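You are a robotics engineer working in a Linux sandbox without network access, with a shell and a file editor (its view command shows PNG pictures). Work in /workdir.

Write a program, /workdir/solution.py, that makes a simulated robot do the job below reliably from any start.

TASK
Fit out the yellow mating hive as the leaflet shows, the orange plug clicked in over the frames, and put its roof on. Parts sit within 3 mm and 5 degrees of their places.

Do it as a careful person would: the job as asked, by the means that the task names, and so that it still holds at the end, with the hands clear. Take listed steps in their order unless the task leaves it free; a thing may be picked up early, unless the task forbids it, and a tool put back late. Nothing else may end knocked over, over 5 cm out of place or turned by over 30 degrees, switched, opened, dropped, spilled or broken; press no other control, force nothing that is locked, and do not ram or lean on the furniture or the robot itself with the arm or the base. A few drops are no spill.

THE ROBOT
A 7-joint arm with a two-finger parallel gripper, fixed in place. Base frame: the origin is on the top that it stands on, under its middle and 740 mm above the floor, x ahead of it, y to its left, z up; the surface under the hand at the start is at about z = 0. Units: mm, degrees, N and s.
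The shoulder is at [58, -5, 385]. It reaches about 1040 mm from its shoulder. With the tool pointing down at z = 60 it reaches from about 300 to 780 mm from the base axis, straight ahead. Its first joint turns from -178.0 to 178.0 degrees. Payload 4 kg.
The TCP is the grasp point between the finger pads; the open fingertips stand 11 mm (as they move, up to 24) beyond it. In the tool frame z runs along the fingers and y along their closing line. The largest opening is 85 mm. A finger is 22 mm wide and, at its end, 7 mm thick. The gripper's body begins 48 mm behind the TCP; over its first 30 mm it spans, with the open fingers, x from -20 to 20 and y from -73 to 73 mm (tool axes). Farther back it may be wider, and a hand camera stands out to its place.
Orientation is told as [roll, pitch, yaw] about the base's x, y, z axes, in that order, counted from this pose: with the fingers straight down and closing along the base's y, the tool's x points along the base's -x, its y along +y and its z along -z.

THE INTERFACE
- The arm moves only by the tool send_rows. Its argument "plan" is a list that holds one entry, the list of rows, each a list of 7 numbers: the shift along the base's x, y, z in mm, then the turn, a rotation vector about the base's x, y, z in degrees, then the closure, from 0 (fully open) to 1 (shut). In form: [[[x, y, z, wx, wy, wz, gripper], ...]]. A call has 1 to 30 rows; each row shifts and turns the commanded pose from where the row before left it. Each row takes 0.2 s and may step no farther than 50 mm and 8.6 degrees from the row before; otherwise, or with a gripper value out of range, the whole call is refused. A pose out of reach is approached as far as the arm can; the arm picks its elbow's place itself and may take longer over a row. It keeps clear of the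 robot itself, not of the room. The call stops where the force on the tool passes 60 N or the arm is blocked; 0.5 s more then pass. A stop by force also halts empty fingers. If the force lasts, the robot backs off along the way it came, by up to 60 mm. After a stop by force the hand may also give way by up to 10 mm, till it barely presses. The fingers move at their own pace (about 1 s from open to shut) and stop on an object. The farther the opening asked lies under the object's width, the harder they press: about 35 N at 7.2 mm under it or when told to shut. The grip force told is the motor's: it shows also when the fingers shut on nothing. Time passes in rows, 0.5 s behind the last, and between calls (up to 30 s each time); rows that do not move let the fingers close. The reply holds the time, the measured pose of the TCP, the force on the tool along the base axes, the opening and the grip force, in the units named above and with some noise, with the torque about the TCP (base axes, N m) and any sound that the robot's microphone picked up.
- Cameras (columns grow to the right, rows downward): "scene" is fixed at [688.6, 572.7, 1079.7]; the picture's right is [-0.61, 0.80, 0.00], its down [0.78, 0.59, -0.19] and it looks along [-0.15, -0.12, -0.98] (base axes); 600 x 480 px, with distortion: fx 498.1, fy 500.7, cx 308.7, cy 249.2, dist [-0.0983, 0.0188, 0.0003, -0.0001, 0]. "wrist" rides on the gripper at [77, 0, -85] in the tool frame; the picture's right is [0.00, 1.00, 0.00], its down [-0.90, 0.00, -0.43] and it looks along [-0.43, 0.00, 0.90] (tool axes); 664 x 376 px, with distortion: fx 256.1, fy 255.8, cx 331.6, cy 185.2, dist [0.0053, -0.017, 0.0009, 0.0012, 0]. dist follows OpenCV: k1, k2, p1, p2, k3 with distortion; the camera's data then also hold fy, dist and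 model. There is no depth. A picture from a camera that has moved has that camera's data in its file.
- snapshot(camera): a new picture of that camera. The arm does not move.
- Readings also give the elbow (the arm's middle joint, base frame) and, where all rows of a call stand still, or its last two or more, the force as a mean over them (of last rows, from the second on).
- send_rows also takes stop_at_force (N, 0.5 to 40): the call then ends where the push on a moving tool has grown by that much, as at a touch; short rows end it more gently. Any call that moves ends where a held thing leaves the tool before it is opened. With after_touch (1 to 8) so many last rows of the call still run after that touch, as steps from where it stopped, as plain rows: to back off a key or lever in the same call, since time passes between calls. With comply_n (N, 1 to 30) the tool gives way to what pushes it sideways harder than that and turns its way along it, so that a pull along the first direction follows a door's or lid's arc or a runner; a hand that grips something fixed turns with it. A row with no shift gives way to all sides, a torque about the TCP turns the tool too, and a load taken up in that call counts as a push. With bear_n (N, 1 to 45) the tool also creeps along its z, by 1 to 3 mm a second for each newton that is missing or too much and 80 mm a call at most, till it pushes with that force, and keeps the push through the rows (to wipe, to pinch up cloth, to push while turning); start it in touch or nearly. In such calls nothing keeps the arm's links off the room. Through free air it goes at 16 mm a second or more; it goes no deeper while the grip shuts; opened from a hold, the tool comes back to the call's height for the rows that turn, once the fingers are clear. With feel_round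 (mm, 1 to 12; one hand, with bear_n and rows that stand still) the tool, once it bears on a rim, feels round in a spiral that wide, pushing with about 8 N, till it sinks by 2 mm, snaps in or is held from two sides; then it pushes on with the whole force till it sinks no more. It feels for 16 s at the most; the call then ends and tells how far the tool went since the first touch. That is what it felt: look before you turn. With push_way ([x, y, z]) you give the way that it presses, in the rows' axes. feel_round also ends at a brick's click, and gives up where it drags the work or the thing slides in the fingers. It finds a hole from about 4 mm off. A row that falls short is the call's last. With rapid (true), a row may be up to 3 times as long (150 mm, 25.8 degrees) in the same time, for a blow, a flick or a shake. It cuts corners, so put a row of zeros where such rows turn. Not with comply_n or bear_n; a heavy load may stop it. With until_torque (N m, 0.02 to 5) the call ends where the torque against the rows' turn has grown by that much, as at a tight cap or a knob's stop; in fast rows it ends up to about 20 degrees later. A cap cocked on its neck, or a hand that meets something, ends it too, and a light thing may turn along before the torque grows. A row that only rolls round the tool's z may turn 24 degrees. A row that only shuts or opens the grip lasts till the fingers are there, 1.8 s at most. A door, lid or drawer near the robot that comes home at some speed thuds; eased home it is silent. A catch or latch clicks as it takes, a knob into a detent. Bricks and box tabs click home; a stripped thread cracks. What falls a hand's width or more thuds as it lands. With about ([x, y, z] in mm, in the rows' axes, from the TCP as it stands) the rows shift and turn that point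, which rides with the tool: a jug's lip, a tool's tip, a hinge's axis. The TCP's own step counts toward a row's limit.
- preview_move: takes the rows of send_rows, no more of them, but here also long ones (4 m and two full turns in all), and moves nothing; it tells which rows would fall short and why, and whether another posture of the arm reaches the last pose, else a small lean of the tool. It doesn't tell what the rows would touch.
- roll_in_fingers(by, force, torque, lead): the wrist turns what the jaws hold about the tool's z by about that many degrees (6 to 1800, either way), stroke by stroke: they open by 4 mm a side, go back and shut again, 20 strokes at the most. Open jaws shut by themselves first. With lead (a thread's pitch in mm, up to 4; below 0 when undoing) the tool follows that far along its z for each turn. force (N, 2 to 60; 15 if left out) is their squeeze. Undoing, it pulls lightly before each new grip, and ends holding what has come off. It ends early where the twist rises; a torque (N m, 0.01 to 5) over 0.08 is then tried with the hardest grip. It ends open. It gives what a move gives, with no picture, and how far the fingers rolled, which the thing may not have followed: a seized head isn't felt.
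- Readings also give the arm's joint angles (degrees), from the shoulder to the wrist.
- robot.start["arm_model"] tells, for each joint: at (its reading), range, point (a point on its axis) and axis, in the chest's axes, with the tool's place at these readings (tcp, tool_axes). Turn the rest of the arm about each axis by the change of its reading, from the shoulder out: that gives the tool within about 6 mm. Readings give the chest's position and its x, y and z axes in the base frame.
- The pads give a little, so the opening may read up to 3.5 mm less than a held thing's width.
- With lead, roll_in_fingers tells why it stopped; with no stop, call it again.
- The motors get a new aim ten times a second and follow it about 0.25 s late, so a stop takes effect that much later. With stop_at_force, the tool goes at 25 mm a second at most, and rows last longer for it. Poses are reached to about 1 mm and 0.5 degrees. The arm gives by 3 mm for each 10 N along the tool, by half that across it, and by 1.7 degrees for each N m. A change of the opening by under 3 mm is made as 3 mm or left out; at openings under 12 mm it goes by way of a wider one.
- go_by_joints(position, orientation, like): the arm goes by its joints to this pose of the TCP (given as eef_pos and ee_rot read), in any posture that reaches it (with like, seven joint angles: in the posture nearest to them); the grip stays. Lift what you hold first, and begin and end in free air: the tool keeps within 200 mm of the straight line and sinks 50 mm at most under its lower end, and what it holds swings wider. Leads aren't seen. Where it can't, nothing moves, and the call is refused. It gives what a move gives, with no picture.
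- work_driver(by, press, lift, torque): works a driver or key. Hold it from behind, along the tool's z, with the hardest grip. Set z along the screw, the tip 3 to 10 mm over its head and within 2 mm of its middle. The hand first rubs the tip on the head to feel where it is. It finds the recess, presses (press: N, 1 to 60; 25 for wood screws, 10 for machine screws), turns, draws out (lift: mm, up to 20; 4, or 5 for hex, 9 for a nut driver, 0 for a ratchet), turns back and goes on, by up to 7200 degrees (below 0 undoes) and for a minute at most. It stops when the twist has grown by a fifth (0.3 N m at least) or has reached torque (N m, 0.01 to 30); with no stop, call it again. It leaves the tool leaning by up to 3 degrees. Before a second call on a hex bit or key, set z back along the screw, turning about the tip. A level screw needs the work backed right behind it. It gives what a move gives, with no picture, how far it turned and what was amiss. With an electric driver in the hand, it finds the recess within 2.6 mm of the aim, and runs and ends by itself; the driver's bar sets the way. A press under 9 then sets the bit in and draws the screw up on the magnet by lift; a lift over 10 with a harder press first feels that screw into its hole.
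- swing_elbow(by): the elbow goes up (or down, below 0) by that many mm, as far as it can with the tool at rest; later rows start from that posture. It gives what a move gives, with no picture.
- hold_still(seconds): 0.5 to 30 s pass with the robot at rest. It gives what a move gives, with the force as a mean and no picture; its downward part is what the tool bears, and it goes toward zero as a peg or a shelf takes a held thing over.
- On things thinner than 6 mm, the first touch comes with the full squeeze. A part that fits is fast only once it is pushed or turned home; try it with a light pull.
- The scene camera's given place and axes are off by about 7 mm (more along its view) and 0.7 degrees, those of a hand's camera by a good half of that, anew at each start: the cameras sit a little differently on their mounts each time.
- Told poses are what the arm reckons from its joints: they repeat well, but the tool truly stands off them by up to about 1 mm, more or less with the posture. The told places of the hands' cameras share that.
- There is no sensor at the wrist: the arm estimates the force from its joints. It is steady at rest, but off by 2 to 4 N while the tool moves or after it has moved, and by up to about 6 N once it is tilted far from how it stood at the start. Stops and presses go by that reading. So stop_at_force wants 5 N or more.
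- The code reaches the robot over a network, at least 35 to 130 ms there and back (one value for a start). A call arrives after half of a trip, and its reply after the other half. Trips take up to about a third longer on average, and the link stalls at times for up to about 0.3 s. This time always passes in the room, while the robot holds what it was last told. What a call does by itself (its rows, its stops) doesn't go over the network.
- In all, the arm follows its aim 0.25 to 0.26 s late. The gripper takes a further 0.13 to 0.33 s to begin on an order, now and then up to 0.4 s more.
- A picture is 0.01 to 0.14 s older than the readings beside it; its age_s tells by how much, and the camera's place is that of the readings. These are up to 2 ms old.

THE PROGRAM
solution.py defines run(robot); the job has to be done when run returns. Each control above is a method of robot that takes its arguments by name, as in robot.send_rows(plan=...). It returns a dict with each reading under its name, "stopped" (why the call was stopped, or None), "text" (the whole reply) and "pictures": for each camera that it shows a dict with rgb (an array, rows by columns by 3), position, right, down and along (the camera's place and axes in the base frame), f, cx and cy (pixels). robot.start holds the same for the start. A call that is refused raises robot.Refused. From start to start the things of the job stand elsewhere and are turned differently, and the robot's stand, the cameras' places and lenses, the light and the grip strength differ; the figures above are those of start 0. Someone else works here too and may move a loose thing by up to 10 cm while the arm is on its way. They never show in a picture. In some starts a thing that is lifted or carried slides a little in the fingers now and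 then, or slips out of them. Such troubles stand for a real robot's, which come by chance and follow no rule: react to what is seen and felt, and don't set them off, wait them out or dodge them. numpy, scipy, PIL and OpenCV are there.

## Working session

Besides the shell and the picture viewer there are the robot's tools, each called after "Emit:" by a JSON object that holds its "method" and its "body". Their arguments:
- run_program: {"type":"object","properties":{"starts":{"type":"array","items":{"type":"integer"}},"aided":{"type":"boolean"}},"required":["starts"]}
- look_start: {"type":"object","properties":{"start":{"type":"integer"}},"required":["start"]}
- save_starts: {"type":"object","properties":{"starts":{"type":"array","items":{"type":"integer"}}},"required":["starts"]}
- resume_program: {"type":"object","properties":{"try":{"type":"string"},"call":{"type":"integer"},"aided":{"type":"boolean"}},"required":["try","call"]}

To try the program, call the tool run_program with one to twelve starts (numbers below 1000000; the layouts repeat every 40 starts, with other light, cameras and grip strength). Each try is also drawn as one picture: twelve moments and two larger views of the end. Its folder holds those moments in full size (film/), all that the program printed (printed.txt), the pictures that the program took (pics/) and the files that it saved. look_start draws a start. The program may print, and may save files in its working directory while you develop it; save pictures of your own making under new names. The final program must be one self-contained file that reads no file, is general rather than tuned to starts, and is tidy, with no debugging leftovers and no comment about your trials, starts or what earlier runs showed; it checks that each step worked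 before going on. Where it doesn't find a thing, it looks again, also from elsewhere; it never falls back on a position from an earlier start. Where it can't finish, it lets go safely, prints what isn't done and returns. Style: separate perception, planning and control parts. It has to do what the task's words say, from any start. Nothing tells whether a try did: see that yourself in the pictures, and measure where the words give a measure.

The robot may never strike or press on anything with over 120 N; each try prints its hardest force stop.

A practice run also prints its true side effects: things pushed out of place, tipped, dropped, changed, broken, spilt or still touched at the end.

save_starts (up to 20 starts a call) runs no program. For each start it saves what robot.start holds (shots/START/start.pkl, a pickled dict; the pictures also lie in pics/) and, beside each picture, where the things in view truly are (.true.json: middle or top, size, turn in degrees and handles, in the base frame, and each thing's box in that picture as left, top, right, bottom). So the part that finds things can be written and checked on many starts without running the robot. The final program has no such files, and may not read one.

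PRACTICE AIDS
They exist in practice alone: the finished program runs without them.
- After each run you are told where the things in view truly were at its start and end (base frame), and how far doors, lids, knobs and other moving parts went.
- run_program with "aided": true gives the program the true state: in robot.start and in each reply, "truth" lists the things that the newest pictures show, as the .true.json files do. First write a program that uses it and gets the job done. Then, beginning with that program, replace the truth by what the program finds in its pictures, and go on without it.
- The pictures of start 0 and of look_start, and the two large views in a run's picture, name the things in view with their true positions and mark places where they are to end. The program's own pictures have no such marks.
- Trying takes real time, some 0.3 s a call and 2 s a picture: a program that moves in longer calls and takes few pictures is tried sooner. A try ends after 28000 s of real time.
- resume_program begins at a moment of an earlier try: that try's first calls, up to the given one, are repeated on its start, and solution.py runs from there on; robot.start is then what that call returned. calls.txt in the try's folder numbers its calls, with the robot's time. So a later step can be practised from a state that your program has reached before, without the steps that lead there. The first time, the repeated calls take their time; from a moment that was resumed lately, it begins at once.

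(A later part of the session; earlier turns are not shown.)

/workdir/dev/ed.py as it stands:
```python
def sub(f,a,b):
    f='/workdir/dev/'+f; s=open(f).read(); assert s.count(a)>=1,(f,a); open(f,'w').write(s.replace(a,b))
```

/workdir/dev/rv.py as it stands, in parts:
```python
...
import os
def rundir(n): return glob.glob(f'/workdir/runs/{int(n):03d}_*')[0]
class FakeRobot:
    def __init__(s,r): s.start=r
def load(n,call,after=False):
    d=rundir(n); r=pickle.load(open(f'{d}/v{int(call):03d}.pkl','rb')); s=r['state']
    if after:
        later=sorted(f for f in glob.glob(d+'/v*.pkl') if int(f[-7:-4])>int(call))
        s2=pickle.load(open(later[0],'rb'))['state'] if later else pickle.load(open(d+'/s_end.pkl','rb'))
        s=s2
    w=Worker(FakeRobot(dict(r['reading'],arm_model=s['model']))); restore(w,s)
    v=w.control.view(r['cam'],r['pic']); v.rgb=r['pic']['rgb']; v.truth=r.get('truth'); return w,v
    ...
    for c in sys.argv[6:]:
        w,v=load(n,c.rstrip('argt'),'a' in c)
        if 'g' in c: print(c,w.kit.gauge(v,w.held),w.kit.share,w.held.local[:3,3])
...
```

Emit:
{"method": "run_program", "body": {"starts": [0,2,3,4,5,6]}}

```text
start 0: the program ran to its end; ended at 604 s after 470 calls; force stops 0; side effects: none; picture: runs/013_start0/film.png
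truly, at the start (base frame, mm): yellow mating hive middle [563.0, 440.0, 57.0], turned 110.0 degrees; little comb frame middle [376.0, 490.0, 51.0], turned 175.0 degrees; little comb frame middle [336.0, 494.0, 51.0], turned 175.0 degrees; little comb frame middle [296.0, 497.0, 51.0], turned 175.0 degrees; little comb frame middle [256.0, 501.0, 51.0], turned 175.0 degrees; white queen excluder middle [218.0, 504.0, 55.0], turned 175.0 degrees; red entrance gate middle [299.0, 309.0, 3.0], turned 169.0 degrees; blue bee feeder middle [443.0, 224.0, 45.0], turned -127.0 degrees; plywood crown board middle [818.0, 265.0, 12.0], turned 0.0 degrees; tin hive roof middle [893.0, 468.0, 31.0], turned -1.0 degrees; orange cell plug middle [372.0, 339.0, 14.0], turned -80.0 degrees; hive leaflet middle [555.0, 47.0, 133.0], turned -180.0 degrees
truly, at the end (base frame, mm): yellow mating hive middle [563.0, 440.0, 57.0], turned 110.0 degrees; red entrance gate middle [646.0, 416.0, 52.0], turned 110.0 degrees; tin hive roof middle [549.0, 436.0, 133.0], turned 110.0 degrees; hive leaflet middle [555.0, 47.0, 133.0], turned -180.0 degrees; slotted frame holder middle [280.0, 499.0, 15.0], turned 175.0 degrees; wooden plug rest middle [280.0, 244.0, 12.0], turned -180.0 degrees
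72s]    ! send_rows {'stop_at_force': 7} stopped in row 9: touch [] F [1.1, 0.4, 0.1] z 133.0
[367   475s]   gauge crown board True sh 0.90 dpart [ 0.  -0.1 -0.   0.1  0.  -0.1] dhive [ 0.  -0.2  0. ] in hive [ -0.2   0.1 110.1  -0.    0.1   0. ] 
[369   478s] == plug cpu 63
[375   483s]   find plug W sh 0.88 [371.5 338.9  13.8] 
[375   483s]   plan plug cost 6.3 w27.5 n4 open 45.5/39.5 tilt 45->45 entry 30  (4.1s)
[381   499s]   track plug W True moved 0.3 1.0 
[389   508s]   set_opening width 26.9 F [2.0, 0.7, -2.8] 
[395   516s]   gauge plug True sh 0.88 dpart [ 0.9 -0.2 -1.6 -0.2 -0.5 -0. ] dhive [-1.1  0.7  0.1] in hive [-66.5  -1.5 140.9  -0.3  -0.4 -89.9] 
[400   520s]   gauge plug True sh 0.90 dpart [ 0.5 -0.1 -1.  -0.1 -1.  -0. ] dhive [-0.  -0.1 -0. ] in hive [-68.5  -0.4 141.6  -1.   -0.6 -90. ] 
[404   522s]   gauge plug True sh 0.79 dpart [-0.7 -0.9 -0.4 -0.3  0.7 -0. ] dhive [ 0.3 -0.2 -0. ] in hive [-69.7   1.1 142.2   0.3   0.8 -90. ] 
[410   527s]   gauge plug True sh 0.79 dpart [ 0.8  0.2 -0.   0.1 -3.5 -0. ] dhive [-0.2  0.1  0. ] in hive [-67.6  -0.8 134.7  -2.1  -2.7 -90.1] 
[414   530s]    ! send_rows {'stop_at_force': 7} stopped in row 17: touch [] F [-1.5, 2.0, -1.6] z 146.9
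[416   535s]   gauge plug True sh 0.77 dpart [-0.1  1.2  0.1  0.  -0.2  0.1] dhive [ 0.2  0.1 -0. ] in hive [-66.7  -0.7 114.1   0.3  -0.3 -89.6] 
[418   538s] == click cpu 69
[419   539s]   set_opening width 0.0 F [0.2, 2.0, -2.2] 
[425   545s]    ! send_rows {'stop_at_force': 6} stopped in row 9: touch [] F [0.5, 0.1, 0.7] z 155.3
[429   551s]    ! send_rows {}  ['heard: snap'] F [-3.4, -2.6, 15.9] z 154.1
clicked True 0.878790659599133 [-3.4, -2.6, 15.9]
[431   555s] == roof cpu 69
[437   560s]   find roof W sh 0.85 [893.2 468.2  31. ] 
[437   560s]   plan roof cost 5.7 w18 n102 open 36/30 tilt 60->60 entry 45  (2.8s)
[441   567s]   track roof W True moved 0.7 0.2 
[449   576s]   set_opening width 18.0 F [-0.6, 1.9, -1.6] 
[450   577s]   feel off [-0.3  2.7  6.4  0.2 -0.2  0.2] slack 15 
[456   587s]   gauge roof True sh 0.81 dpart [ 4.8 -0.1 -5.9  0.2 -3.9  0.1] dhive [ 0.6 -1.3  0.1] in hive [  -4.9  131.7  140.9   -5.9   -0.3 -179.6] 
[462   594s]   gauge roof True sh 0.82 dpart [-0.2 -0.1 -0.1 -0.1 -0.1  0. ] dhive [0. 0. 0.] in hive [  -0.1   -0.4  121.7   -0.4    0.3 -179.9] 
[468   601s]   gauge roof True sh 0.87 dpart [-0.8  0.1  0.3 -0.   0.   0.2] dhive [0. 0. 0.] in hive [   0.6    0.6  101.7    0.4   -0.  -179.7] 
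[470   604s] END cpu 74 shots 73

start 2: the program ran to its end; ended at 302 s after 216 calls; force stops 0; side effects: pw gate on the floor; picture: runs/013_start2/film.png
truly, at the start (base frame, mm): yellow mating hive middle [492.0, 534.0, 57.0], turned 179.0 degrees; little comb frame middle [290.0, 550.0, 51.0], turned 177.0 degrees; little comb frame middle [250.0, 552.0, 51.0], turned 177.0 degrees; little comb frame middle [210.0, 555.0, 51.0], turned 177.0 degrees; little comb frame middle [170.0, 557.0, 51.0], turned 177.0 degrees; white queen excluder middle [132.0, 559.0, 55.0], turned 177.0 degrees; red entrance gate middle [328.0, 365.0, 3.0], turned -42.0 degrees; blue bee feeder middle [138.0, 350.0, 45.0], turned -178.0 degrees; plywood crown board middle [781.0, 354.0, 12.0], turned -2.0 degrees; tin hive roof middle [813.0, 539.0, 31.0], turned 178.0 degrees; orange cell plug middle [522.0, 368.0, 14.0], turned -35.0 degrees; hive leaflet middle [625.0, 117.0, 133.0], turned -180.0 degrees; wooden plug rest middle [230.0, 295.0, 12.0], turned 180.0 degrees
truly, at the end (base frame, mm): yellow mating hive middle [492.0, 534.0, 57.0], turned 179.0 degrees; little comb frame middle [290.0, 550.0, 51.0], turned 177.0 degrees; little comb frame middle [250.0, 552.0, 51.0], turned 177.0 degrees; little comb frame middle [210.0, 556.0, 51.0], turned 177.0 degrees; little comb frame middle [477.0, 520.0, 65.0], turned 179.0 degrees; white queen excluder middle [449.0, 520.0, 60.0], turned 179.0 degrees; red entrance gate middle [251.0, 848.0, -737.0], turned 32.0 degrees; blue bee feeder middle [414.0, 522.0, 57.0], turned 179.0 degrees; plywood crown board middle [781.0, 354.0, 12.0], turned -2.0 degrees; tin hive roof middle [813.0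, 539.0, 31.0], turned 178.0 degrees; orange cell plug middle [522.0, 368.0, 14.0], turned -35.0 degrees; slotted frame holder middle [194.0, 556.0, 15.0], turned 177.0 degrees; wooden plug rest middle [230.0, 295.0, 12.0], turned 180.0 degrees
.3 -0.   0. ] dhive [ 0.1 -0.   0. ] in hive [ 41.3  -0.1 108.4  -0.5  -0.2  -0.1] 
[147   220s] == frame 1 cpu 45
[149   221s]   plan frame 4 cost 3.0 w14 n56 open 32/19.0 tilt 10->10 entry 105  (2.1s)
[153   228s]   track rack W True moved 0.2 0.4 
[153   228s]   refit frame 4 sh 0.96 n 130 local [60.4  0.  94.1 -0.2  0.2 -0.4] 
[162   238s]   set_opening width 14.1 F [0.3, 1.6, -1.8] 
[168   245s]   gauge frame 4 True sh 0.91 dpart [ 0.8 -0.1 -0.   0.4  0.  -0.1] dhive [-0.   0.   0.1] in hive [ 17.   -0.6 212.8   0.6  -0.4  -0.4] 
[174   253s]   gauge frame 4 True sh 0.90 dpart [ 0.1  0.  -0.   0.2  0.  -0.1] dhive [-0.1  0.1 -0.1] in hive [ 17.   -1.2 128.9   0.3  -0.3   0.1] 
[180   261s]   gauge frame 4 True sh 0.92 dpart [-0.   0.  -0.1 -0.  -0.   0. ] dhive [0.1 0.1 0. ] in hive [ 15.4  -0.4 108.3   0.1   0.2   0.1] 
[182   264s] == frame 2 cpu 48
[184   265s]   plan frame 3 cost 2.3 w14 n56 open 32/22 tilt 10->10 entry 105  (2.2s)
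[189   273s]   track rack W True moved 0.4 0.3 
[189   273s]   refit frame 3 sh 0.96 n 130 local [20.3 -0.1 93.7 -0.1  0.2  0. ] 
[197   282s]   set_opening width 14.1 F [-0.8, -0.1, -1.6] 
[198   282s]    ! send_rows {} stopped in row 5: the held thing left the tool [] F [0.4, 0.1, -1.2] z 174.7
[201   286s]   find frame 3 S sh 0.00 NONE 
[204   288s]   find frame 3 W sh 0.22 NONE 
[206   290s]   find frame 3 S sh 0.33 NONE 
[209   294s]   find frame 3 W sh 0.24 NONE 
[211   296s]   find frame 3 S sh 0.33 NONE 
[214   300s]   find frame 3 W sh 0.26 NONE 
[216   302s]   find frame 3 S sh 0.39 NONE 
Traceback (most recent call last):
  File "solution.py", line 1614, in run
    else: _real_run(r)
          ~~~~~~~~~^^^
  File "solution.py", line 1510, in run
    step()
    ~~~~^^
  File "solution.py", line 1608, in g
    return f()
  File "solution.py", line 1475, in fit_frame
    self.fit_part(self.kit.frames[number], [Place(shift(FRAME_X[number], 0, HANG) @ turn(z=yaw), 105) for yaw in (0, 180)], 21)
    ~~~~~~~~~~~~~^^^^^^^^^^^^^^^^^^^^^^^^^^^^^^^^^^^^^^^^^^^^^^^^^^^^^^^^^^^^^^^^^^^^^^^^^^^^^^^^^^^^^^^^^^^^^^^^^^^^^^^^^^^^^^
  File "solution.py", line 1441, in fit_part
    plan, seat = self.take(thing, places)
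                 ~~~~~~~~~^^^^^^^^^^^^^^^
  File "solution.py", line 1353, in take
    self.inspect(base)
    ~~~~~~~~~~~~^^^^^^
  File "solution.py", line 1342, in inspect
    raise Trouble(f"the {thing.name} is not to be seen")
<run_path>.Trouble: the frame 3 is not to be seen

[216   302s] END cpu 56 shots 40

start 3: the program ran to its end; ended at 294 s after 218 calls; force stops 0; side effects: none; picture: runs/013_start3/film.png
truly, at the start (base frame, mm): yellow mating hive middle [557.0, -77.0, 57.0], turned 0.0 degrees; little comb frame middle [542.0, 184.0, 51.0], turned 135.0 degrees; little comb frame middle [514.0, 213.0, 51.0], turned 135.0 degrees; little comb frame middle [486.0, 241.0, 51.0], turned 135.0 degrees; little comb frame middle [458.0, 270.0, 51.0], turned 135.0 degrees; white queen excluder middle [431.0, 296.0, 55.0], turned 135.0 degrees; red entrance gate middle [643.0, 160.0, 3.0], turned -49.0 degrees; blue bee feeder middle [207.0, 316.0, 45.0], turned 92.0 degrees; plywood crown board middle [731.0, -412.0, 12.0], turned -135.0 degrees; tin hive roof middle [859.0, -193.0, 31.0], turned 135.0 degrees; orange cell plug middle [331.0, 178.0, 14.0], turned -77.0 degrees; hive leaflet middle [290.0, -234.0, 133.0], turned 138.0 degrees; wooden plug rest middle [301.0, 46.0, 12.0], turned 135.0 degrees
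truly, at the end (base frame, mm): yellow mating hive middle [557.0, -77.0, 57.0], turned 0.0 degrees; little comb frame middle [542.0, 184.0, 51.0], turned 135.0 degrees; little comb frame middle [514.0, 213.0, 51.0], turned 135.0 degrees; little comb frame middle [486.0, 241.0, 51.0], turned 135.0 degrees; little comb frame middle [456.0, 267.0, 51.0], turned 135.0 degrees; white queen excluder middle [599.0, -62.0, 60.0], turned -180.0 degrees; red entrance gate middle [506.0, -147.0, 52.0], turned 0.0 degrees; blue bee feeder middle [636.0, -62.0, 57.0], turned 0.0 degrees; plywood crown board middle [731.0, -412.0, 12.0], turned -135.0 degrees; tin hive roof middle [859.0, -193.0, 31.0], turned 135.0 degrees; orange cell plug middle [331.0, 178.0, 14.0], turned -77.0 degrees; slotted frame holder middle [475.0, 253.0, 15.0], turned 135.0 degrees; wooden plug rest middle [301.0, 46.0, 12.0], turned 135.0 degrees
s] == excluder cpu 42
[150   207s]   find rack W sh 0.72 [474.4 251.9  15. ] (3.4s)
[150   207s]   plan excluder cost 3.3 w8 n22 open 26/20 tilt 0->0 entry 114  (3.0s)
[155   218s]   track rack W True moved 0.4 0.1 
[155   218s]   refit excluder sh 0.96 n 132 local [ 98.6   0.2 102.8  -0.3   0.2  -0.2] 
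[164   228s]   set_opening width 7.9 F [2.1, -1.0, -0.4] 
[170   235s]   gauge excluder True sh 0.93 dpart [-0.2 -0.3 -0.2  0.1 -0.  -0.1] dhive [-0.3  0.1  0.1] in hive [ 41.9  -0.4 222.   -0.3   0.3 179.8] 
[176   244s]   gauge excluder True sh 0.93 dpart [-0.1 -0.   0.1  0.3  0.   0.1] dhive [ 0.   0.1 -0.1] in hive [ 41.2   0.9 128.5   0.4   1.  179.9] 
[182   251s]   gauge excluder True sh 0.92 dpart [ 0.  -0.   0.2 -0.3 -0.   0. ] dhive [ 0.  -0.2  0. ] in hive [ 42.   -0.2 107.6  -0.1  -0.4 180. ] 
[184   254s] == frame 1 cpu 50
[186   255s]   plan frame 4 cost 2.7 w14 n55 open 32/19.0 tilt 0->0 entry 105  (2.1s)
[191   263s]   track rack W True moved 0.8 0.0 
[191   263s]   refit frame 4 sh 0.96 n 142 local [60.   0.7 93.4 -0.8  0.1 -0.2] 
[199   272s]   set_opening width 13.9 F [-0.4, 0.9, 0.1] 
[200   272s]    ! send_rows {} stopped in row 5: the held thing left the tool [] F [-1.4, -1.3, -0.6] z 153.9
[203   276s]   track frame 4 S True moved 47.1 179.1 
[206   278s]   find frame 4 W sh 0.39 NONE 
[208   280s]   find frame 4 S sh 0.49 NONE (2.0s)
[211   285s]   find frame 4 W sh 0.28 NONE 
[213   287s]   find frame 4 S sh 0.49 NONE 
[216   292s]   find frame 4 W sh 0.35 NONE 
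[218   294s]   find frame 4 S sh 0.33 NONE (1.8s)
Traceback (most recent call last):
  File "solution.py", line 1614, in run
    else: _real_run(r)
          ~~~~~~~~~^^^
  File "solution.py", line 1510, in run
    step()
    ~~~~^^
  File "solution.py", line 1608, in g
    return f()
  File "solution.py", line 1475, in fit_frame
    self.fit_part(self.kit.frames[number], [Place(shift(FRAME_X[number], 0, HANG) @ turn(z=yaw), 105) for yaw in (0, 180)], 21)
    ~~~~~~~~~~~~~^^^^^^^^^^^^^^^^^^^^^^^^^^^^^^^^^^^^^^^^^^^^^^^^^^^^^^^^^^^^^^^^^^^^^^^^^^^^^^^^^^^^^^^^^^^^^^^^^^^^^^^^^^^^^^
  File "solution.py", line 1441, in fit_part
    plan, seat = self.take(thing, places)
                 ~~~~~~~~~^^^^^^^^^^^^^^^
  File "solution.py", line 1353, in take
    self.inspect(base)
    ~~~~~~~~~~~~^^^^^^
  File "solution.py", line 1342, in inspect
    raise Trouble(f"the {thing.name} is not to be seen")
<run_path>.Trouble: the frame 4 is not to be seen

[218   294s] END cpu 62 shots 40

start 4: the program ran to its end; ended at 511 s after 383 calls; force stops 0; side effects: pw cell is still touched; picture: runs/013_start4/film.png
truly, at the start (base frame, mm): yellow mating hive middle [484.0, 467.0, 57.0], turned 178.0 degrees; little comb frame middle [271.0, 561.0, 51.0], turned -177.0 degrees; little comb frame middle [231.0, 559.0, 51.0], turned -177.0 degrees; little comb frame middle [191.0, 557.0, 51.0], turned -177.0 degrees; little comb frame middle [151.0, 554.0, 51.0], turned -177.0 degrees; white queen excluder middle [113.0, 552.0, 55.0], turned -177.0 degrees; red entrance gate middle [2.0, 595.0, 3.0], turned -115.0 degrees; blue bee feeder middle [264.0, 419.0, 45.0], turned 58.0 degrees; plywood crown board middle [775.0, 309.0, 12.0], turned -180.0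 degrees; tin hive roof middle [798.0, 516.0, 31.0], turned -174.0 degrees; orange cell plug middle [379.0, 305.0, 14.0], turned 7.0 degrees; wooden plug rest middle [230.0, 295.0, 12.0], turned -180.0 degrees; slotted frame holder middle [175.0, 556.0, 15.0], turned -177.0 degrees; hive leaflet middle [560.0, 118.0, 133.0], turned -179.0 degrees
truly, at the end (base frame, mm): yellow mating hive middle [471.0, 468.0, 57.0], turned 177.0 degrees; little comb frame middle [522.0, 451.0, 65.0], turned 177.0 degrees; red entrance gate middle [526.0, 535.0, 52.0], turned 177.0 degrees; plywood crown board middle [469.0, 453.0, 120.0], turned 177.0 degrees; tin hive roof middle [798.0, 516.0, 31.0], turned -174.0 degrees; orange cell plug middle [481.0, 448.0, 145.0], turned 9.0 degrees; wooden plug rest middle [230.0, 295.0, 12.0], turned -180.0 degrees; hive leaflet middle [560.0, 118.0, 133.0], turned -179.0 degrees; slotted frame holder middle [175.0, 556.0, 15.0], turned -177.0 degrees
  0.3  -0.5   0.1] 
[319   410s] == plug cpu 50
[325   415s]   find plug W sh 0.92 [379.1 304.7  13.8] 
[325   415s]   plan plug None (0.5s)
[325   415s]   stage plug cost 6.9 w27.5 n31 open 45.5/39.5 tilt 10->38 entry 30  (16.7s)
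[330   437s]   track plug W True moved 0.4 0.6 
[338   446s]   set_opening width 27.6 F [0.9, 2.3, 1.0] 
[344   453s]   gauge plug True sh 0.71 dpart [0.5 0.4 0.1 0.1 1.9 0. ] dhive [0.8 0.5 0. ] in hive [177.7 152.2  40.4 -86.9  13.8 139.3] 
[355   464s]   find plug W sh 0.88 [300.1 306.9  11.6] 
[355   464s]   plan plug cost 3.5 w27.5 n23 open 45.5/39.5 tilt 52->10 entry 30  (3.4s)
[361   478s]   track plug W True moved 0.3 0.8 
[369   486s]   set_opening width 27.6 F [4.4, 1.2, 2.4] 
[375   494s]   gauge plug True sh 0.84 dpart [-0.3 -0.3 -1.   0.1  1.4 -0. ] dhive [ 0.4 -1.  -0.3] in hive [ -67.8    1.1  140.4    1.8   -0.  -179.6] 
[380   497s]   find hive W sh 0.51 [535.2 434.6  57. ] (3.1s)
[380   497s]   track hive W True moved 52.2 179.5 (3.1s)
[380   497s]   gauge plug True sh 0.51 dpart [ 0.2 -0.   0.7  0.1 -0.1  0. ] dhive [ -52.3    0.1 -179.8] in hive [ 15.8   0.6 144.4  -0.1  -0.4  -0.3] (3.2s)
[382   506s]    ! send_rows {}  ['out of reach, approached as far as the arm can: row 14 (row 14: joint 7 at its end (1 is at the shoulder); short by 0.0 mm and 3.0 degrees)'] F [7.5, -0.4, 2.6] z 173.2
[382   510s]   feel off [13.3 -3.1  3.1 -0.  -0.3 24.4] slack 70 
Traceback (most recent call last):
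  File "solution.py", line 1614, in run
    else: _real_run(r)
          ~~~~~~~~~^^^
  File "solution.py", line 1510, in run
    step()
    ~~~~^^
  File "solution.py", line 1608, in g
    return f()
  File "solution.py", line 1482, in fit_plug
    self.fit_part(kit.plug, [Place(shift(HOLE_X, 0, HANG + 5) @ turn(z=yaw), 30) for yaw in range(0, 360, 30)], 22)
    ~~~~~~~~~~~~~^^^^^^^^^^^^^^^^^^^^^^^^^^^^^^^^^^^^^^^^^^^^^^^^^^^^^^^^^^^^^^^^^^^^^^^^^^^^^^^^^^^^^^^^^^^^^^^^^^
  File "solution.py", line 1443, in fit_part
    return self.insert(plan, seat, low, peek)
           ~~~~~~~~~~~^^^^^^^^^^^^^^^^^^^^^^^
  File "solution.py", line 1423, in insert
    control.settle(tool(entry))
    ~~~~~~~~~~~~~~^^^^^^^^^^^^^
  File "solution.py", line 1210, in settle
    self.move(line(self.aim, pose, stride))
    ~~~~~~~~~^^^^^^^^^^^^^^^^^^^^^^^^^^^^^^
  File "solution.py", line 1206, in move
    raise Trouble(f"the arm did not get through ({stop})")
<run_path>.Trouble: the arm did not get through (None)

[383   511s] END cpu 77 shots 61

start 5: the program ran to its end; ended at 518 s after 391 calls; force stops 0; side effects: pw cell is still touched; picture: runs/013_start5/film.png
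truly, at the start (base frame, mm): yellow mating hive middle [486.0, 389.0, 57.0], turned -86.0 degrees; little comb frame middle [316.0, 512.0, 51.0], turned -168.0 degrees; little comb frame middle [277.0, 503.0, 51.0], turned -168.0 degrees; little comb frame middle [238.0, 495.0, 51.0], turned -168.0 degrees; little comb frame middle [199.0, 486.0, 51.0], turned -168.0 degrees; white queen excluder middle [162.0, 478.0, 55.0], turned -168.0 degrees; red entrance gate middle [245.0, 317.0, 3.0], turned -82.0 degrees; blue bee feeder middle [17.0, 480.0, 45.0], turned -87.0 degrees; plywood crown board middle [807.0, 287.0, 12.0], turned 163.0 degrees; tin hive roof middle [822.0, 496.0, 31.0], turned 180.0 degrees; orange cell plug middle [345.0, 270.0, 14.0], turned -180.0 degrees; hive leaflet middle [440.0, 71.0, 133.0], turned -176.0 degrees; wooden plug rest middle [230.0, 245.0, 12.0], turned 180.0 degrees
truly, at the end (base frame, mm): yellow mating hive middle [486.0, 389.0, 57.0], turned -86.0 degrees; white queen excluder middle [503.0, 348.0, 60.0], turned -86.0 degrees; red entrance gate middle [413.0, 436.0, 52.0], turned -86.0 degrees; plywood crown board middle [502.0, 391.0, 120.0], turned -86.0 degrees; tin hive roof middle [822.0, 496.0, 31.0], turned 180.0 degrees; orange cell plug middle [487.0, 442.0, 132.0], turned -123.0 degrees; slotted frame holder middle [222.0, 492.0, 15.0], turned -168.0 degrees; wooden plug rest middle [230.0, 245.0, 12.0], turned 180.0 degrees; hive leaflet middle [440.0, 71.0, 133.0], turned -176.0 degrees
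s)
[337   455s]    swing [ 0.7 -3.5  3.9  0.2 -1.2  4.7  0.8]
[340   466s]   track plug W True moved 0.6 0.0 
[348   475s]   set_opening width 27.6 F [0.5, -2.9, 0.1] 
[354   485s]   gauge plug True sh 0.59 dpart [-2.5 -2.2  0.  -0.6  8.4  0. ] dhive [ 2.3 -0.4  0. ] in hive [-67.4   1.4 143.8 -11.1   1.9 149.5] 
[359   489s]   gauge plug True sh 0.51 dpart [-1.5 -0.1  0.4 -0.1  5.3  0.1] dhive [ 0.8 -0.2 -0.1] in hive [-68.7  -1.1 143.   -6.4   1.9 150. ] 
[364   493s]   gauge plug True sh 0.56 dpart [ 0.2  0.1 -0.3 -0.4 -0.3  0. ] dhive [ 1.1 -0.  -0. ] in hive [-69.3  -0.5 142.6   0.2  -0.6 149.8] 
[370   498s]   gauge plug True sh 0.49 dpart [ 0.1 -0.   0.1 -0.3  0.1  0. ] dhive [ 1.   0.1 -0.1] in hive [-69.1   0.5 134.7  -0.1  -0.9 150.3] 
[374   501s]    ! send_rows {'stop_at_force': 7} stopped in row 16: touch [] F [2.2, 1.6, -1.2] z 144.1
[376   505s]   track hive W True moved 3.2 0.1 
[376   505s]   gauge plug True sh 0.67 dpart [ 6.7  0.7 -2.2  0.1 13.   0.4] dhive [-3.  -0.1 -0.1] in hive [-71.7   3.1 117.3 -17.7   4.6 149.5] 
[379   508s]   gauge plug True sh 0.41 dpart [-4.4 -0.6 -1.  -0.2 -3.3 -0.1] dhive [-0.4  0.1  0.1] in hive [-66.9   1.1 129.  -13.9   3.4 149.7] 
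[385   513s]   gauge plug True sh 0.45 dpart [23.  -0.2  4.8 -0.7 -7.  -0.1] dhive [-1.2 -0.  -0.1] in hive [-86.5  12.2 139.2   8.9  -3.8 149.6] 
[389   516s]    ! send_rows {'stop_at_force': 7} stopped in row 5: touch [] F [2.6, 0.9, 0.1] z 157.6
[391   518s]   gauge plug False sh 0.33 dpart [0. 0. 0. 0. 0. 0.] dhive [0. 0. 0.] in hive [-69.   -0.7 133.9  -0.1  -0.2 150.1] 
Traceback (most recent call last):
  File "solution.py", line 1614, in run
    else: _real_run(r)
          ~~~~~~~~~^^^
  File "solution.py", line 1510, in run
    step()
    ~~~~^^
  File "solution.py", line 1608, in g
    return f()
  File "solution.py", line 1482, in fit_plug
    self.fit_part(kit.plug, [Place(shift(HOLE_X, 0, HANG + 5) @ turn(z=yaw), 30) for yaw in range(0, 360, 30)], 22)
    ~~~~~~~~~~~~~^^^^^^^^^^^^^^^^^^^^^^^^^^^^^^^^^^^^^^^^^^^^^^^^^^^^^^^^^^^^^^^^^^^^^^^^^^^^^^^^^^^^^^^^^^^^^^^^^^
  File "solution.py", line 1443, in fit_part
    return self.insert(plan, seat, low, peek)
           ~~~~~~~~~~~^^^^^^^^^^^^^^^^^^^^^^^
  File "solution.py", line 1430, in insert
    self.gauge()
    ~~~~~~~~~~^^
  File "solution.py", line 1390, in gauge
    raise Trouble(f"the {self.held.name} is not in the fingers")
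<run_path>.Trouble: the plug is not in the fingers

[391   518s] END cpu 67 shots 63

start 6: the program ran to its end; ended at 342 s after 249 calls; force stops 0; side effects: none; picture: runs/013_start6/film.png
truly, at the start (base frame, mm): yellow mating hive middle [480.0, 354.0, 57.0], turned -82.0 degrees; little comb frame middle [259.0, 557.0, 51.0], turned -169.0 degrees; little comb frame middle [219.0, 550.0, 51.0], turned -169.0 degrees; little comb frame middle [180.0, 542.0, 51.0], turned -169.0 degrees; little comb frame middle [141.0, 535.0, 51.0], turned -169.0 degrees; white queen excluder middle [103.0, 528.0, 55.0], turned -169.0 degrees; red entrance gate middle [294.0, 402.0, 3.0], turned 74.0 degrees; blue bee feeder middle [106.0, 354.0, 45.0], turned 86.0 degrees; plywood crown board middle [765.0, 309.0, 12.0], turned -21.0 degrees; tin hive roof middle [831.0, 522.0, 31.0], turned 176.0 degrees; orange cell plug middle [309.0, 260.0, 14.0], turned 107.0 degrees; slotted frame holder middle [164.0, 539.0, 15.0], turned -169.0 degrees; wooden plug rest middle [230.0, 295.0, 12.0], turned 180.0 degrees
truly, at the end (base frame, mm): yellow mating hive middle [480.0, 354.0, 57.0], turned -82.0 degrees; little comb frame middle [271.0, 559.0, 50.0], turned -169.0 degrees; little comb frame middle [207.0, 547.0, 50.0], turned -169.0 degrees; little comb frame middle [333.0, 469.0, 7.0], turned 153.0 degrees; little comb frame middle [498.0, 340.0, 65.0], turned -81.0 degrees; white queen excluder middle [502.0, 314.0, 60.0], turned -82.0 degrees; red entrance gate middle [404.0, 395.0, 52.0], turned -82.0 degrees; blue bee feeder middle [507.0, 279.0, 57.0], turned 98.0 degrees; plywood crown board middle [765.0, 309.0, 12.0],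 turned -21.0 degrees; tin hive roof middle [831.0, 522.0, 31.0], turned 176.0 degrees; orange cell plug middle [309.0, 260.0, 14.0], turned 107.0 degrees; wooden plug rest middle [230.0, 295.0, 12.0], turned 180.0 degrees; slotted frame holder middle [164.0, 539.0, 15.0], turned -169.0 degrees; hive leaflet middle [496.0, 70.0, 133.0], turned -180.0 degrees
0 F [-0.3, 0.3, 1.8] 
[196   282s]   gauge frame 4 True sh 0.84 dpart [ 0.4 -0.1 -0.4  0.2 -0.4 -0.1] dhive [ 0.1 -0.  -0.1] in hive [ 15.7  -0.4 212.1   0.3  -0.5   0.3] 
[202   290s]   gauge frame 4 True sh 0.94 dpart [ 0.  -0.  -0.5 -0.8  0.1 -0.1] dhive [-0.3  0.1  0. ] in hive [ 16.8  -0.6 129.4  -1.    0.1  -0.3] 
[206   293s]    ! send_rows {'stop_at_force': 7} stopped in row 15: touch [] F [-0.9, 1.3, 1.3] z 125.6
[208   297s]   gauge frame 4 True sh 0.93 dpart [-0.   0.2  0.2  0.2 -0.  -0. ] dhive [-0.1  0.1  0. ] in hive [ 15.7   1.1 113.5   0.6   0.   -0. ] 
[211   299s]   gauge frame 4 True sh 0.94 dpart [ 0.1 -0.3 -0.2  1.3  0.1 -0.1] dhive [-0.   0.2  0. ] in hive [ 15.4  -0.1 125.    1.8   0.1  -0.1] 
[217   303s]   gauge frame 4 True sh 0.94 dpart [ 0.  -0.   0.2  0.3  0.  -0. ] dhive [-0.  -0.1 -0. ] in hive [ 15.7  -0.2 129.9   0.2  -0.3  -0.1] 
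[223   310s]   gauge frame 4 True sh 0.92 dpart [-0.1  0.   0.1  0.  -0.  -0. ] dhive [-0.1 -0.1 -0. ] in hive [ 16.4   1.1 107.1  -0.3   0.2   0.3] 
[225   313s] == frame 2 cpu 66
[227   314s]   plan frame 3 cost 2.3 w14 n55 open 32/26 tilt 5->5 entry 105  (1.8s)
[232   322s]   track rack W True moved 0.5 0.0 
[232   322s]   refit frame 3 sh 0.96 n 136 local [20.6  0.  93.4 -0.1  0.2 -0. ] 
[240   330s]   set_opening width 14.0 F [-0.8, 1.1, -0.4] 
[243   333s]    ! send_rows {} stopped in row 4: the held thing left the tool [] F [-0.8, 1.9, 0.5] z 264.6
[246   338s]   track frame 3 S True moved 61.3 90.9 
[249   342s]   find frame 3 W sh 0.84 [332.8 469.5   7. ] 
[249   342s]   plan frame 3 None (0.0s)
[249   342s]   stage frame 3 None 
Traceback (most recent call last):
  File "solution.py", line 1614, in run
    else: _real_run(r)
          ~~~~~~~~~^^^
  File "solution.py", line 1510, in run
    step()
    ~~~~^^
  File "solution.py", line 1608, in g
    return f()
  File "solution.py", line 1475, in fit_frame
    self.fit_part(self.kit.frames[number], [Place(shift(FRAME_X[number], 0, HANG) @ turn(z=yaw), 105) for yaw in (0, 180)], 21)
    ~~~~~~~~~~~~~^^^^^^^^^^^^^^^^^^^^^^^^^^^^^^^^^^^^^^^^^^^^^^^^^^^^^^^^^^^^^^^^^^^^^^^^^^^^^^^^^^^^^^^^^^^^^^^^^^^^^^^^^^^^^^
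  File "solution.py", line 1441, in fit_part
    plan, seat = self.take(thing, places)
                 ~~~~~~~~~^^^^^^^^^^^^^^^
  File "solution.py", line 1359, in take
    raise Trouble(f"the {thing.name} cannot be brought to its place")
<run_path>.Trouble: the frame 3 cannot be brought to its place

[249   342s] END cpu 71 shots 42
```

```bash
ls /workdir/runs
```

```text
002_start1
004_start1
005_start1
006_start1
007_start1
008_start1
009_start1
010_start1
011_start1
012_start1
013_start0
013_start2
013_start3
013_start4
013_start5
013_start6
```

```bash
cd /workdir/runs; cut -c1-170 013_start2/printed.txt | head -32; echo; cut -c1-170 013_start3/printed.txt | head -34
```

```text
[  0     0s] == survey cpu 1
[  3    15s]   find hive W sh 0.54 [492.1 502.5  57. ] (3.0s)
[  3    15s]   track hive W True moved 14.7 179.9 (3.1s)
[  7    24s]   find hive W sh 0.60 [489.  534.7  56.9] (1.9s)
[  7    24s]   track hive W True moved 4.2 179.8 (2.0s)
[ 10    30s]   track hive W True moved 2.7 0.1 
[ 10    30s]   calibrate [-6.78, 2.09, 5.81, 0.16, -0.37, 0.06] [1.71, 2.03, -5.79, -0.22, -0.0, 0.1] 
[ 12    31s] == gate cpu 18
[ 17    36s]   find gate W sh 0.96 [327.5 364.6   3.7] 
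[ 17    36s]   plan gate cost 7.7 w50 n14 open 68/62 tilt 21->48 entry 19  (6.8s)
[ 21    48s]   track gate W True moved 0.2 0.1 
[ 29    57s]   set_opening width 50.0 F [1.2, 1.6, -3.4] 
[ 35    67s]   find hive W sh 0.00 NONE 
[ 35    67s]   gauge gate True sh 0.00 dpart [-0.2  0.3  0.1  0.2 -0.1  0. ] dhive [0. 0. 0.] in hive [-50.9 -73.6  64.3   6.7  -0.3   0. ] 
[ 41    72s]   gauge gate True sh 0.85 dpart [-0.2  7.2 -4.1  6.5  0.1 -0. ] dhive [ 0.3  0.5 -0.2] in hive [-51.7 -66.7  54.9  13.2   0.3  -0.3] 
[ 47    79s]   find hive W sh 0.00 NONE 
[ 47    79s]   gauge gate True sh 0.00 dpart [ 0.1  0.3  1.1  0.1 -0.1  0. ] dhive [0. 0. 0.] in hive [-52.5 -74.3  45.3   7.1  -0.4   0.3] 
[ 49    80s]    ! send_rows {}  ['heard: thud, thud'] F [-0.5, 1.6, -0.1] z 202.5
[ 54    89s]   track hive W True moved 0.9 0.2 
[ 54    89s]   refit gate sh 0.14 n 34 local [-50.7 -72.6  10.9  -0.7   1.2   0.1] 
[ 54    89s] == feeder cpu 28
[ 61   100s]   find feeder W sh 0.96 [137.8 349.8  45. ] 
[ 61   100s]   plan feeder cost 2.1 w12 n78 open 30/24 tilt 5->5 entry 116  (1.9s)
[ 66   107s]   track feeder W True moved 0.2 0.0 
[ 74   116s]   set_opening width 12.0 F [0.1, 0.9, -1.5] 
[ 80   124s]   gauge feeder True sh 0.96 dpart [ 0.3 -0.3  0.9 -0.2 -0.4 -0.3] dhive [ 0.1  0.2 -0. ] in hive [ 78.4   0.6 129.4   0.1  -0.5  -0.6] 
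[ 85   127s]   gauge feeder True sh 0.97 dpart [-0.   0.2  0.   0.1 -0.  -0. ] dhive [-0.3 -0.   0. ] in hive [ 78.2  -0.  127.4  -0.2  -0.   -0.2] 
[ 91   133s]   gauge feeder True sh 0.97 dpart [ 0.   0.   0.1  0.  -0.  -0. ] dhive [0.2 0.3 0. ] in hive [78.4 -0.5 97.1 -0.2 -0.  -0.2] 
[ 96   149s]   feel off [ 0.5  1.6  2.2  0.2  0.2 -0.1] slack 111 
[ 98   150s]   gauge feeder True sh 0.80 dpart [-0.3  0.1 -1.3  0.1  0.3 -0. ] dhive [-0.  -0.3  0. ] in hive [77.4 -1.7 11.4 -0.2  0.2 -0.2] 
[100   153s] == excluder cpu 32
[106   159s]   find rack W sh 0.77 [265.9 551.2  15. ] (3.6s)

[  0     0s] == survey cpu 0
[  3    12s]   track hive W True moved 2.5 0.5 
[  6    16s]   find hive W sh 0.91 [560.  -73.6  57. ] (1.9s)
[  6    16s]   track hive W True moved 14.9 0.1 (1.9s)
[ 10    22s]   track hive W True moved 5.2 0.0 
[ 10    22s]   calibrate [-3.75, 2.37, -3.52, -0.23, 0.05, 0.24] [1.56, -3.41, -3.78, 0.31, -0.05, -0.15] 
[ 12    23s] == gate cpu 14
[ 18    30s]   find gate W sh 0.93 [642.6 159.4   3.7] 
[ 18    30s]   plan gate cost 6.7 w50 n13 open 68/62 tilt 26->43 entry 19  (4.2s)
[ 23    42s]   track gate W True moved 0.8 0.3 
[ 31    51s]   set_opening width 49.9 F [0.5, -1.0, -1.8] 
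[ 37    59s]   find hive W sh 0.25 NONE (2.3s)
[ 37    59s]   gauge gate True sh 0.25 dpart [-0.4 -2.1 -0.4 -1.6 -0.   0. ] dhive [0. 0. 0.] in hive [-51.7 -76.3  63.4   4.9  -0.1   0. ] (2.5s)
[ 42    65s]   gauge gate True sh 0.93 dpart [ 0.  -2.7 -1.3 -1.9 -0.1  0. ] dhive [0.  1.  0.1] in hive [-53.2 -78.1  62.2   4.8   0.2  -0.1] 
[ 47    68s]   gauge gate True sh 0.89 dpart [ 0.1  0.6  1.4  0.5 -0.1 -0. ] dhive [ 0.3 -0.1 -0.2] in hive [-51.9 -74.5  65.7   7.3   0.1   0.7] 
[ 56    75s]   find hive W sh 0.24 NONE (2.2s)
[ 56    75s]   gauge gate True sh 0.24 dpart [-0.   0.9 -0.1  0.8  0.  -0. ] dhive [0. 0. 0.] in hive [-52.4 -73.8  59.3   7.    0.1   0.2] (2.3s)
[ 60    80s]    ! send_rows {'stop_at_force': 7} stopped in row 6: touch [] F [0.7, -0.3, -2.1] z 138.2
[ 62    82s]   find hive W sh 0.30 NONE (2.5s)
[ 62    82s]   gauge gate True sh 0.30 dpart [-0.1 -0.4 -0.  -0.3  0.   0. ] dhive [0. 0. 0.] in hive [-52.  -75.1  55.3   6.2   0.4   0.2] (2.7s)
[ 65    86s]   find hive W sh 0.30 NONE (2.2s)
[ 65    86s]   gauge gate True sh 0.30 dpart [ 0.1  0.2  0.   0.2 -0.1 -0. ] dhive [0. 0. 0.] in hive [-52.6 -75.1  66.7   6.4   0.4   0.1] (2.4s)
[ 71    93s]   find hive W sh 0.20 NONE (2.4s)
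[ 71    93s]   gauge gate True sh 0.20 dpart [ 0.  -0.4 -0.  -0.3 -0.   0. ] dhive [0. 0. 0.] in hive [-50.9 -74.9  58.6   6.3  -0.1   0.2] (2.5s)
[ 77   101s]   find hive W sh 0.19 NONE (2.5s)
[ 77   101s]   gauge gate True sh 0.19 dpart [-0.2  0.1  0.   0.1  0.2 -0. ] dhive [0. 0. 0.] in hive [-51.1 -73.2  45.4   7.1   0.2  -0.3] (2.6s)
[ 83   112s]   track hive W True moved 0.8 0.1 
[ 83   112s]   refit gate sh 0.75 n 26 local [-51.7 -75.8  12.1   0.4   0.2  -0.1] 
[ 83   112s] == feeder cpu 35
[ 88   119s]   find feeder W sh 0.97 [207.4 315.1  45. ] 
[ 88   119s]   plan feeder cost 2.1 w12 n78 open 30/24 tilt 10->10 entry 116  (1.9s)
[ 93   131s]   track feeder W True moved 0.1 0.0 
[101   139s]   set_opening width 12.0 F [1.1, 1.1, -1.9] 
[103   141s]    ! send_rows {} stopped in row 3: the held thing left the tool ['heard: thud'] F [2.1, 0.9, -1.0] z 260.4
```

View /workdir/runs/013_start2/film.png

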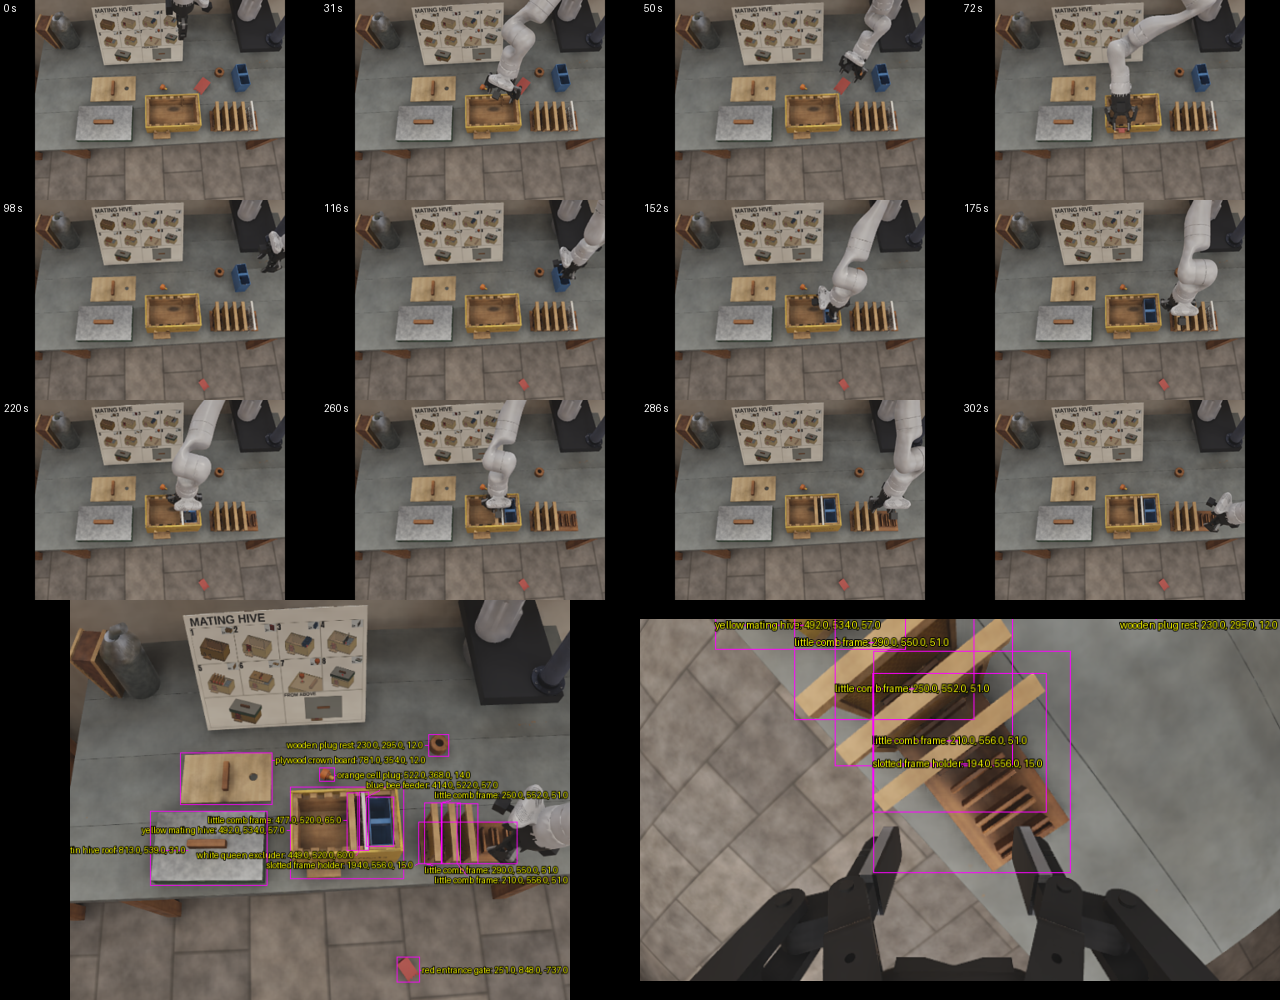

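```bash
cd /workdir/dev; python - <<'E'
from ed import sub
sub('rv.py',"def rundir(n): return glob.glob(f'/workdir/runs/{int(n):03d}_*')[0]","def rundir(n):\n    a=str(n).split('.'); return glob.glob(f'/workdir/runs/{int(a[0]):03d}_start'+(a[1] if len(a)>1 else '*'))[0]")
sub('rv.py',"        w,v=load(n,c.rstrip","        if ':' in c: n,c=c.split(':')\n        w,v=load(n,c.rstrip")
E
python rv.py 13.2 2.2 4 gate 105 35r 41r 47r 41 13.3:37r 42r 62r 77r 37 42 62 77
```

```text
(no output)
```

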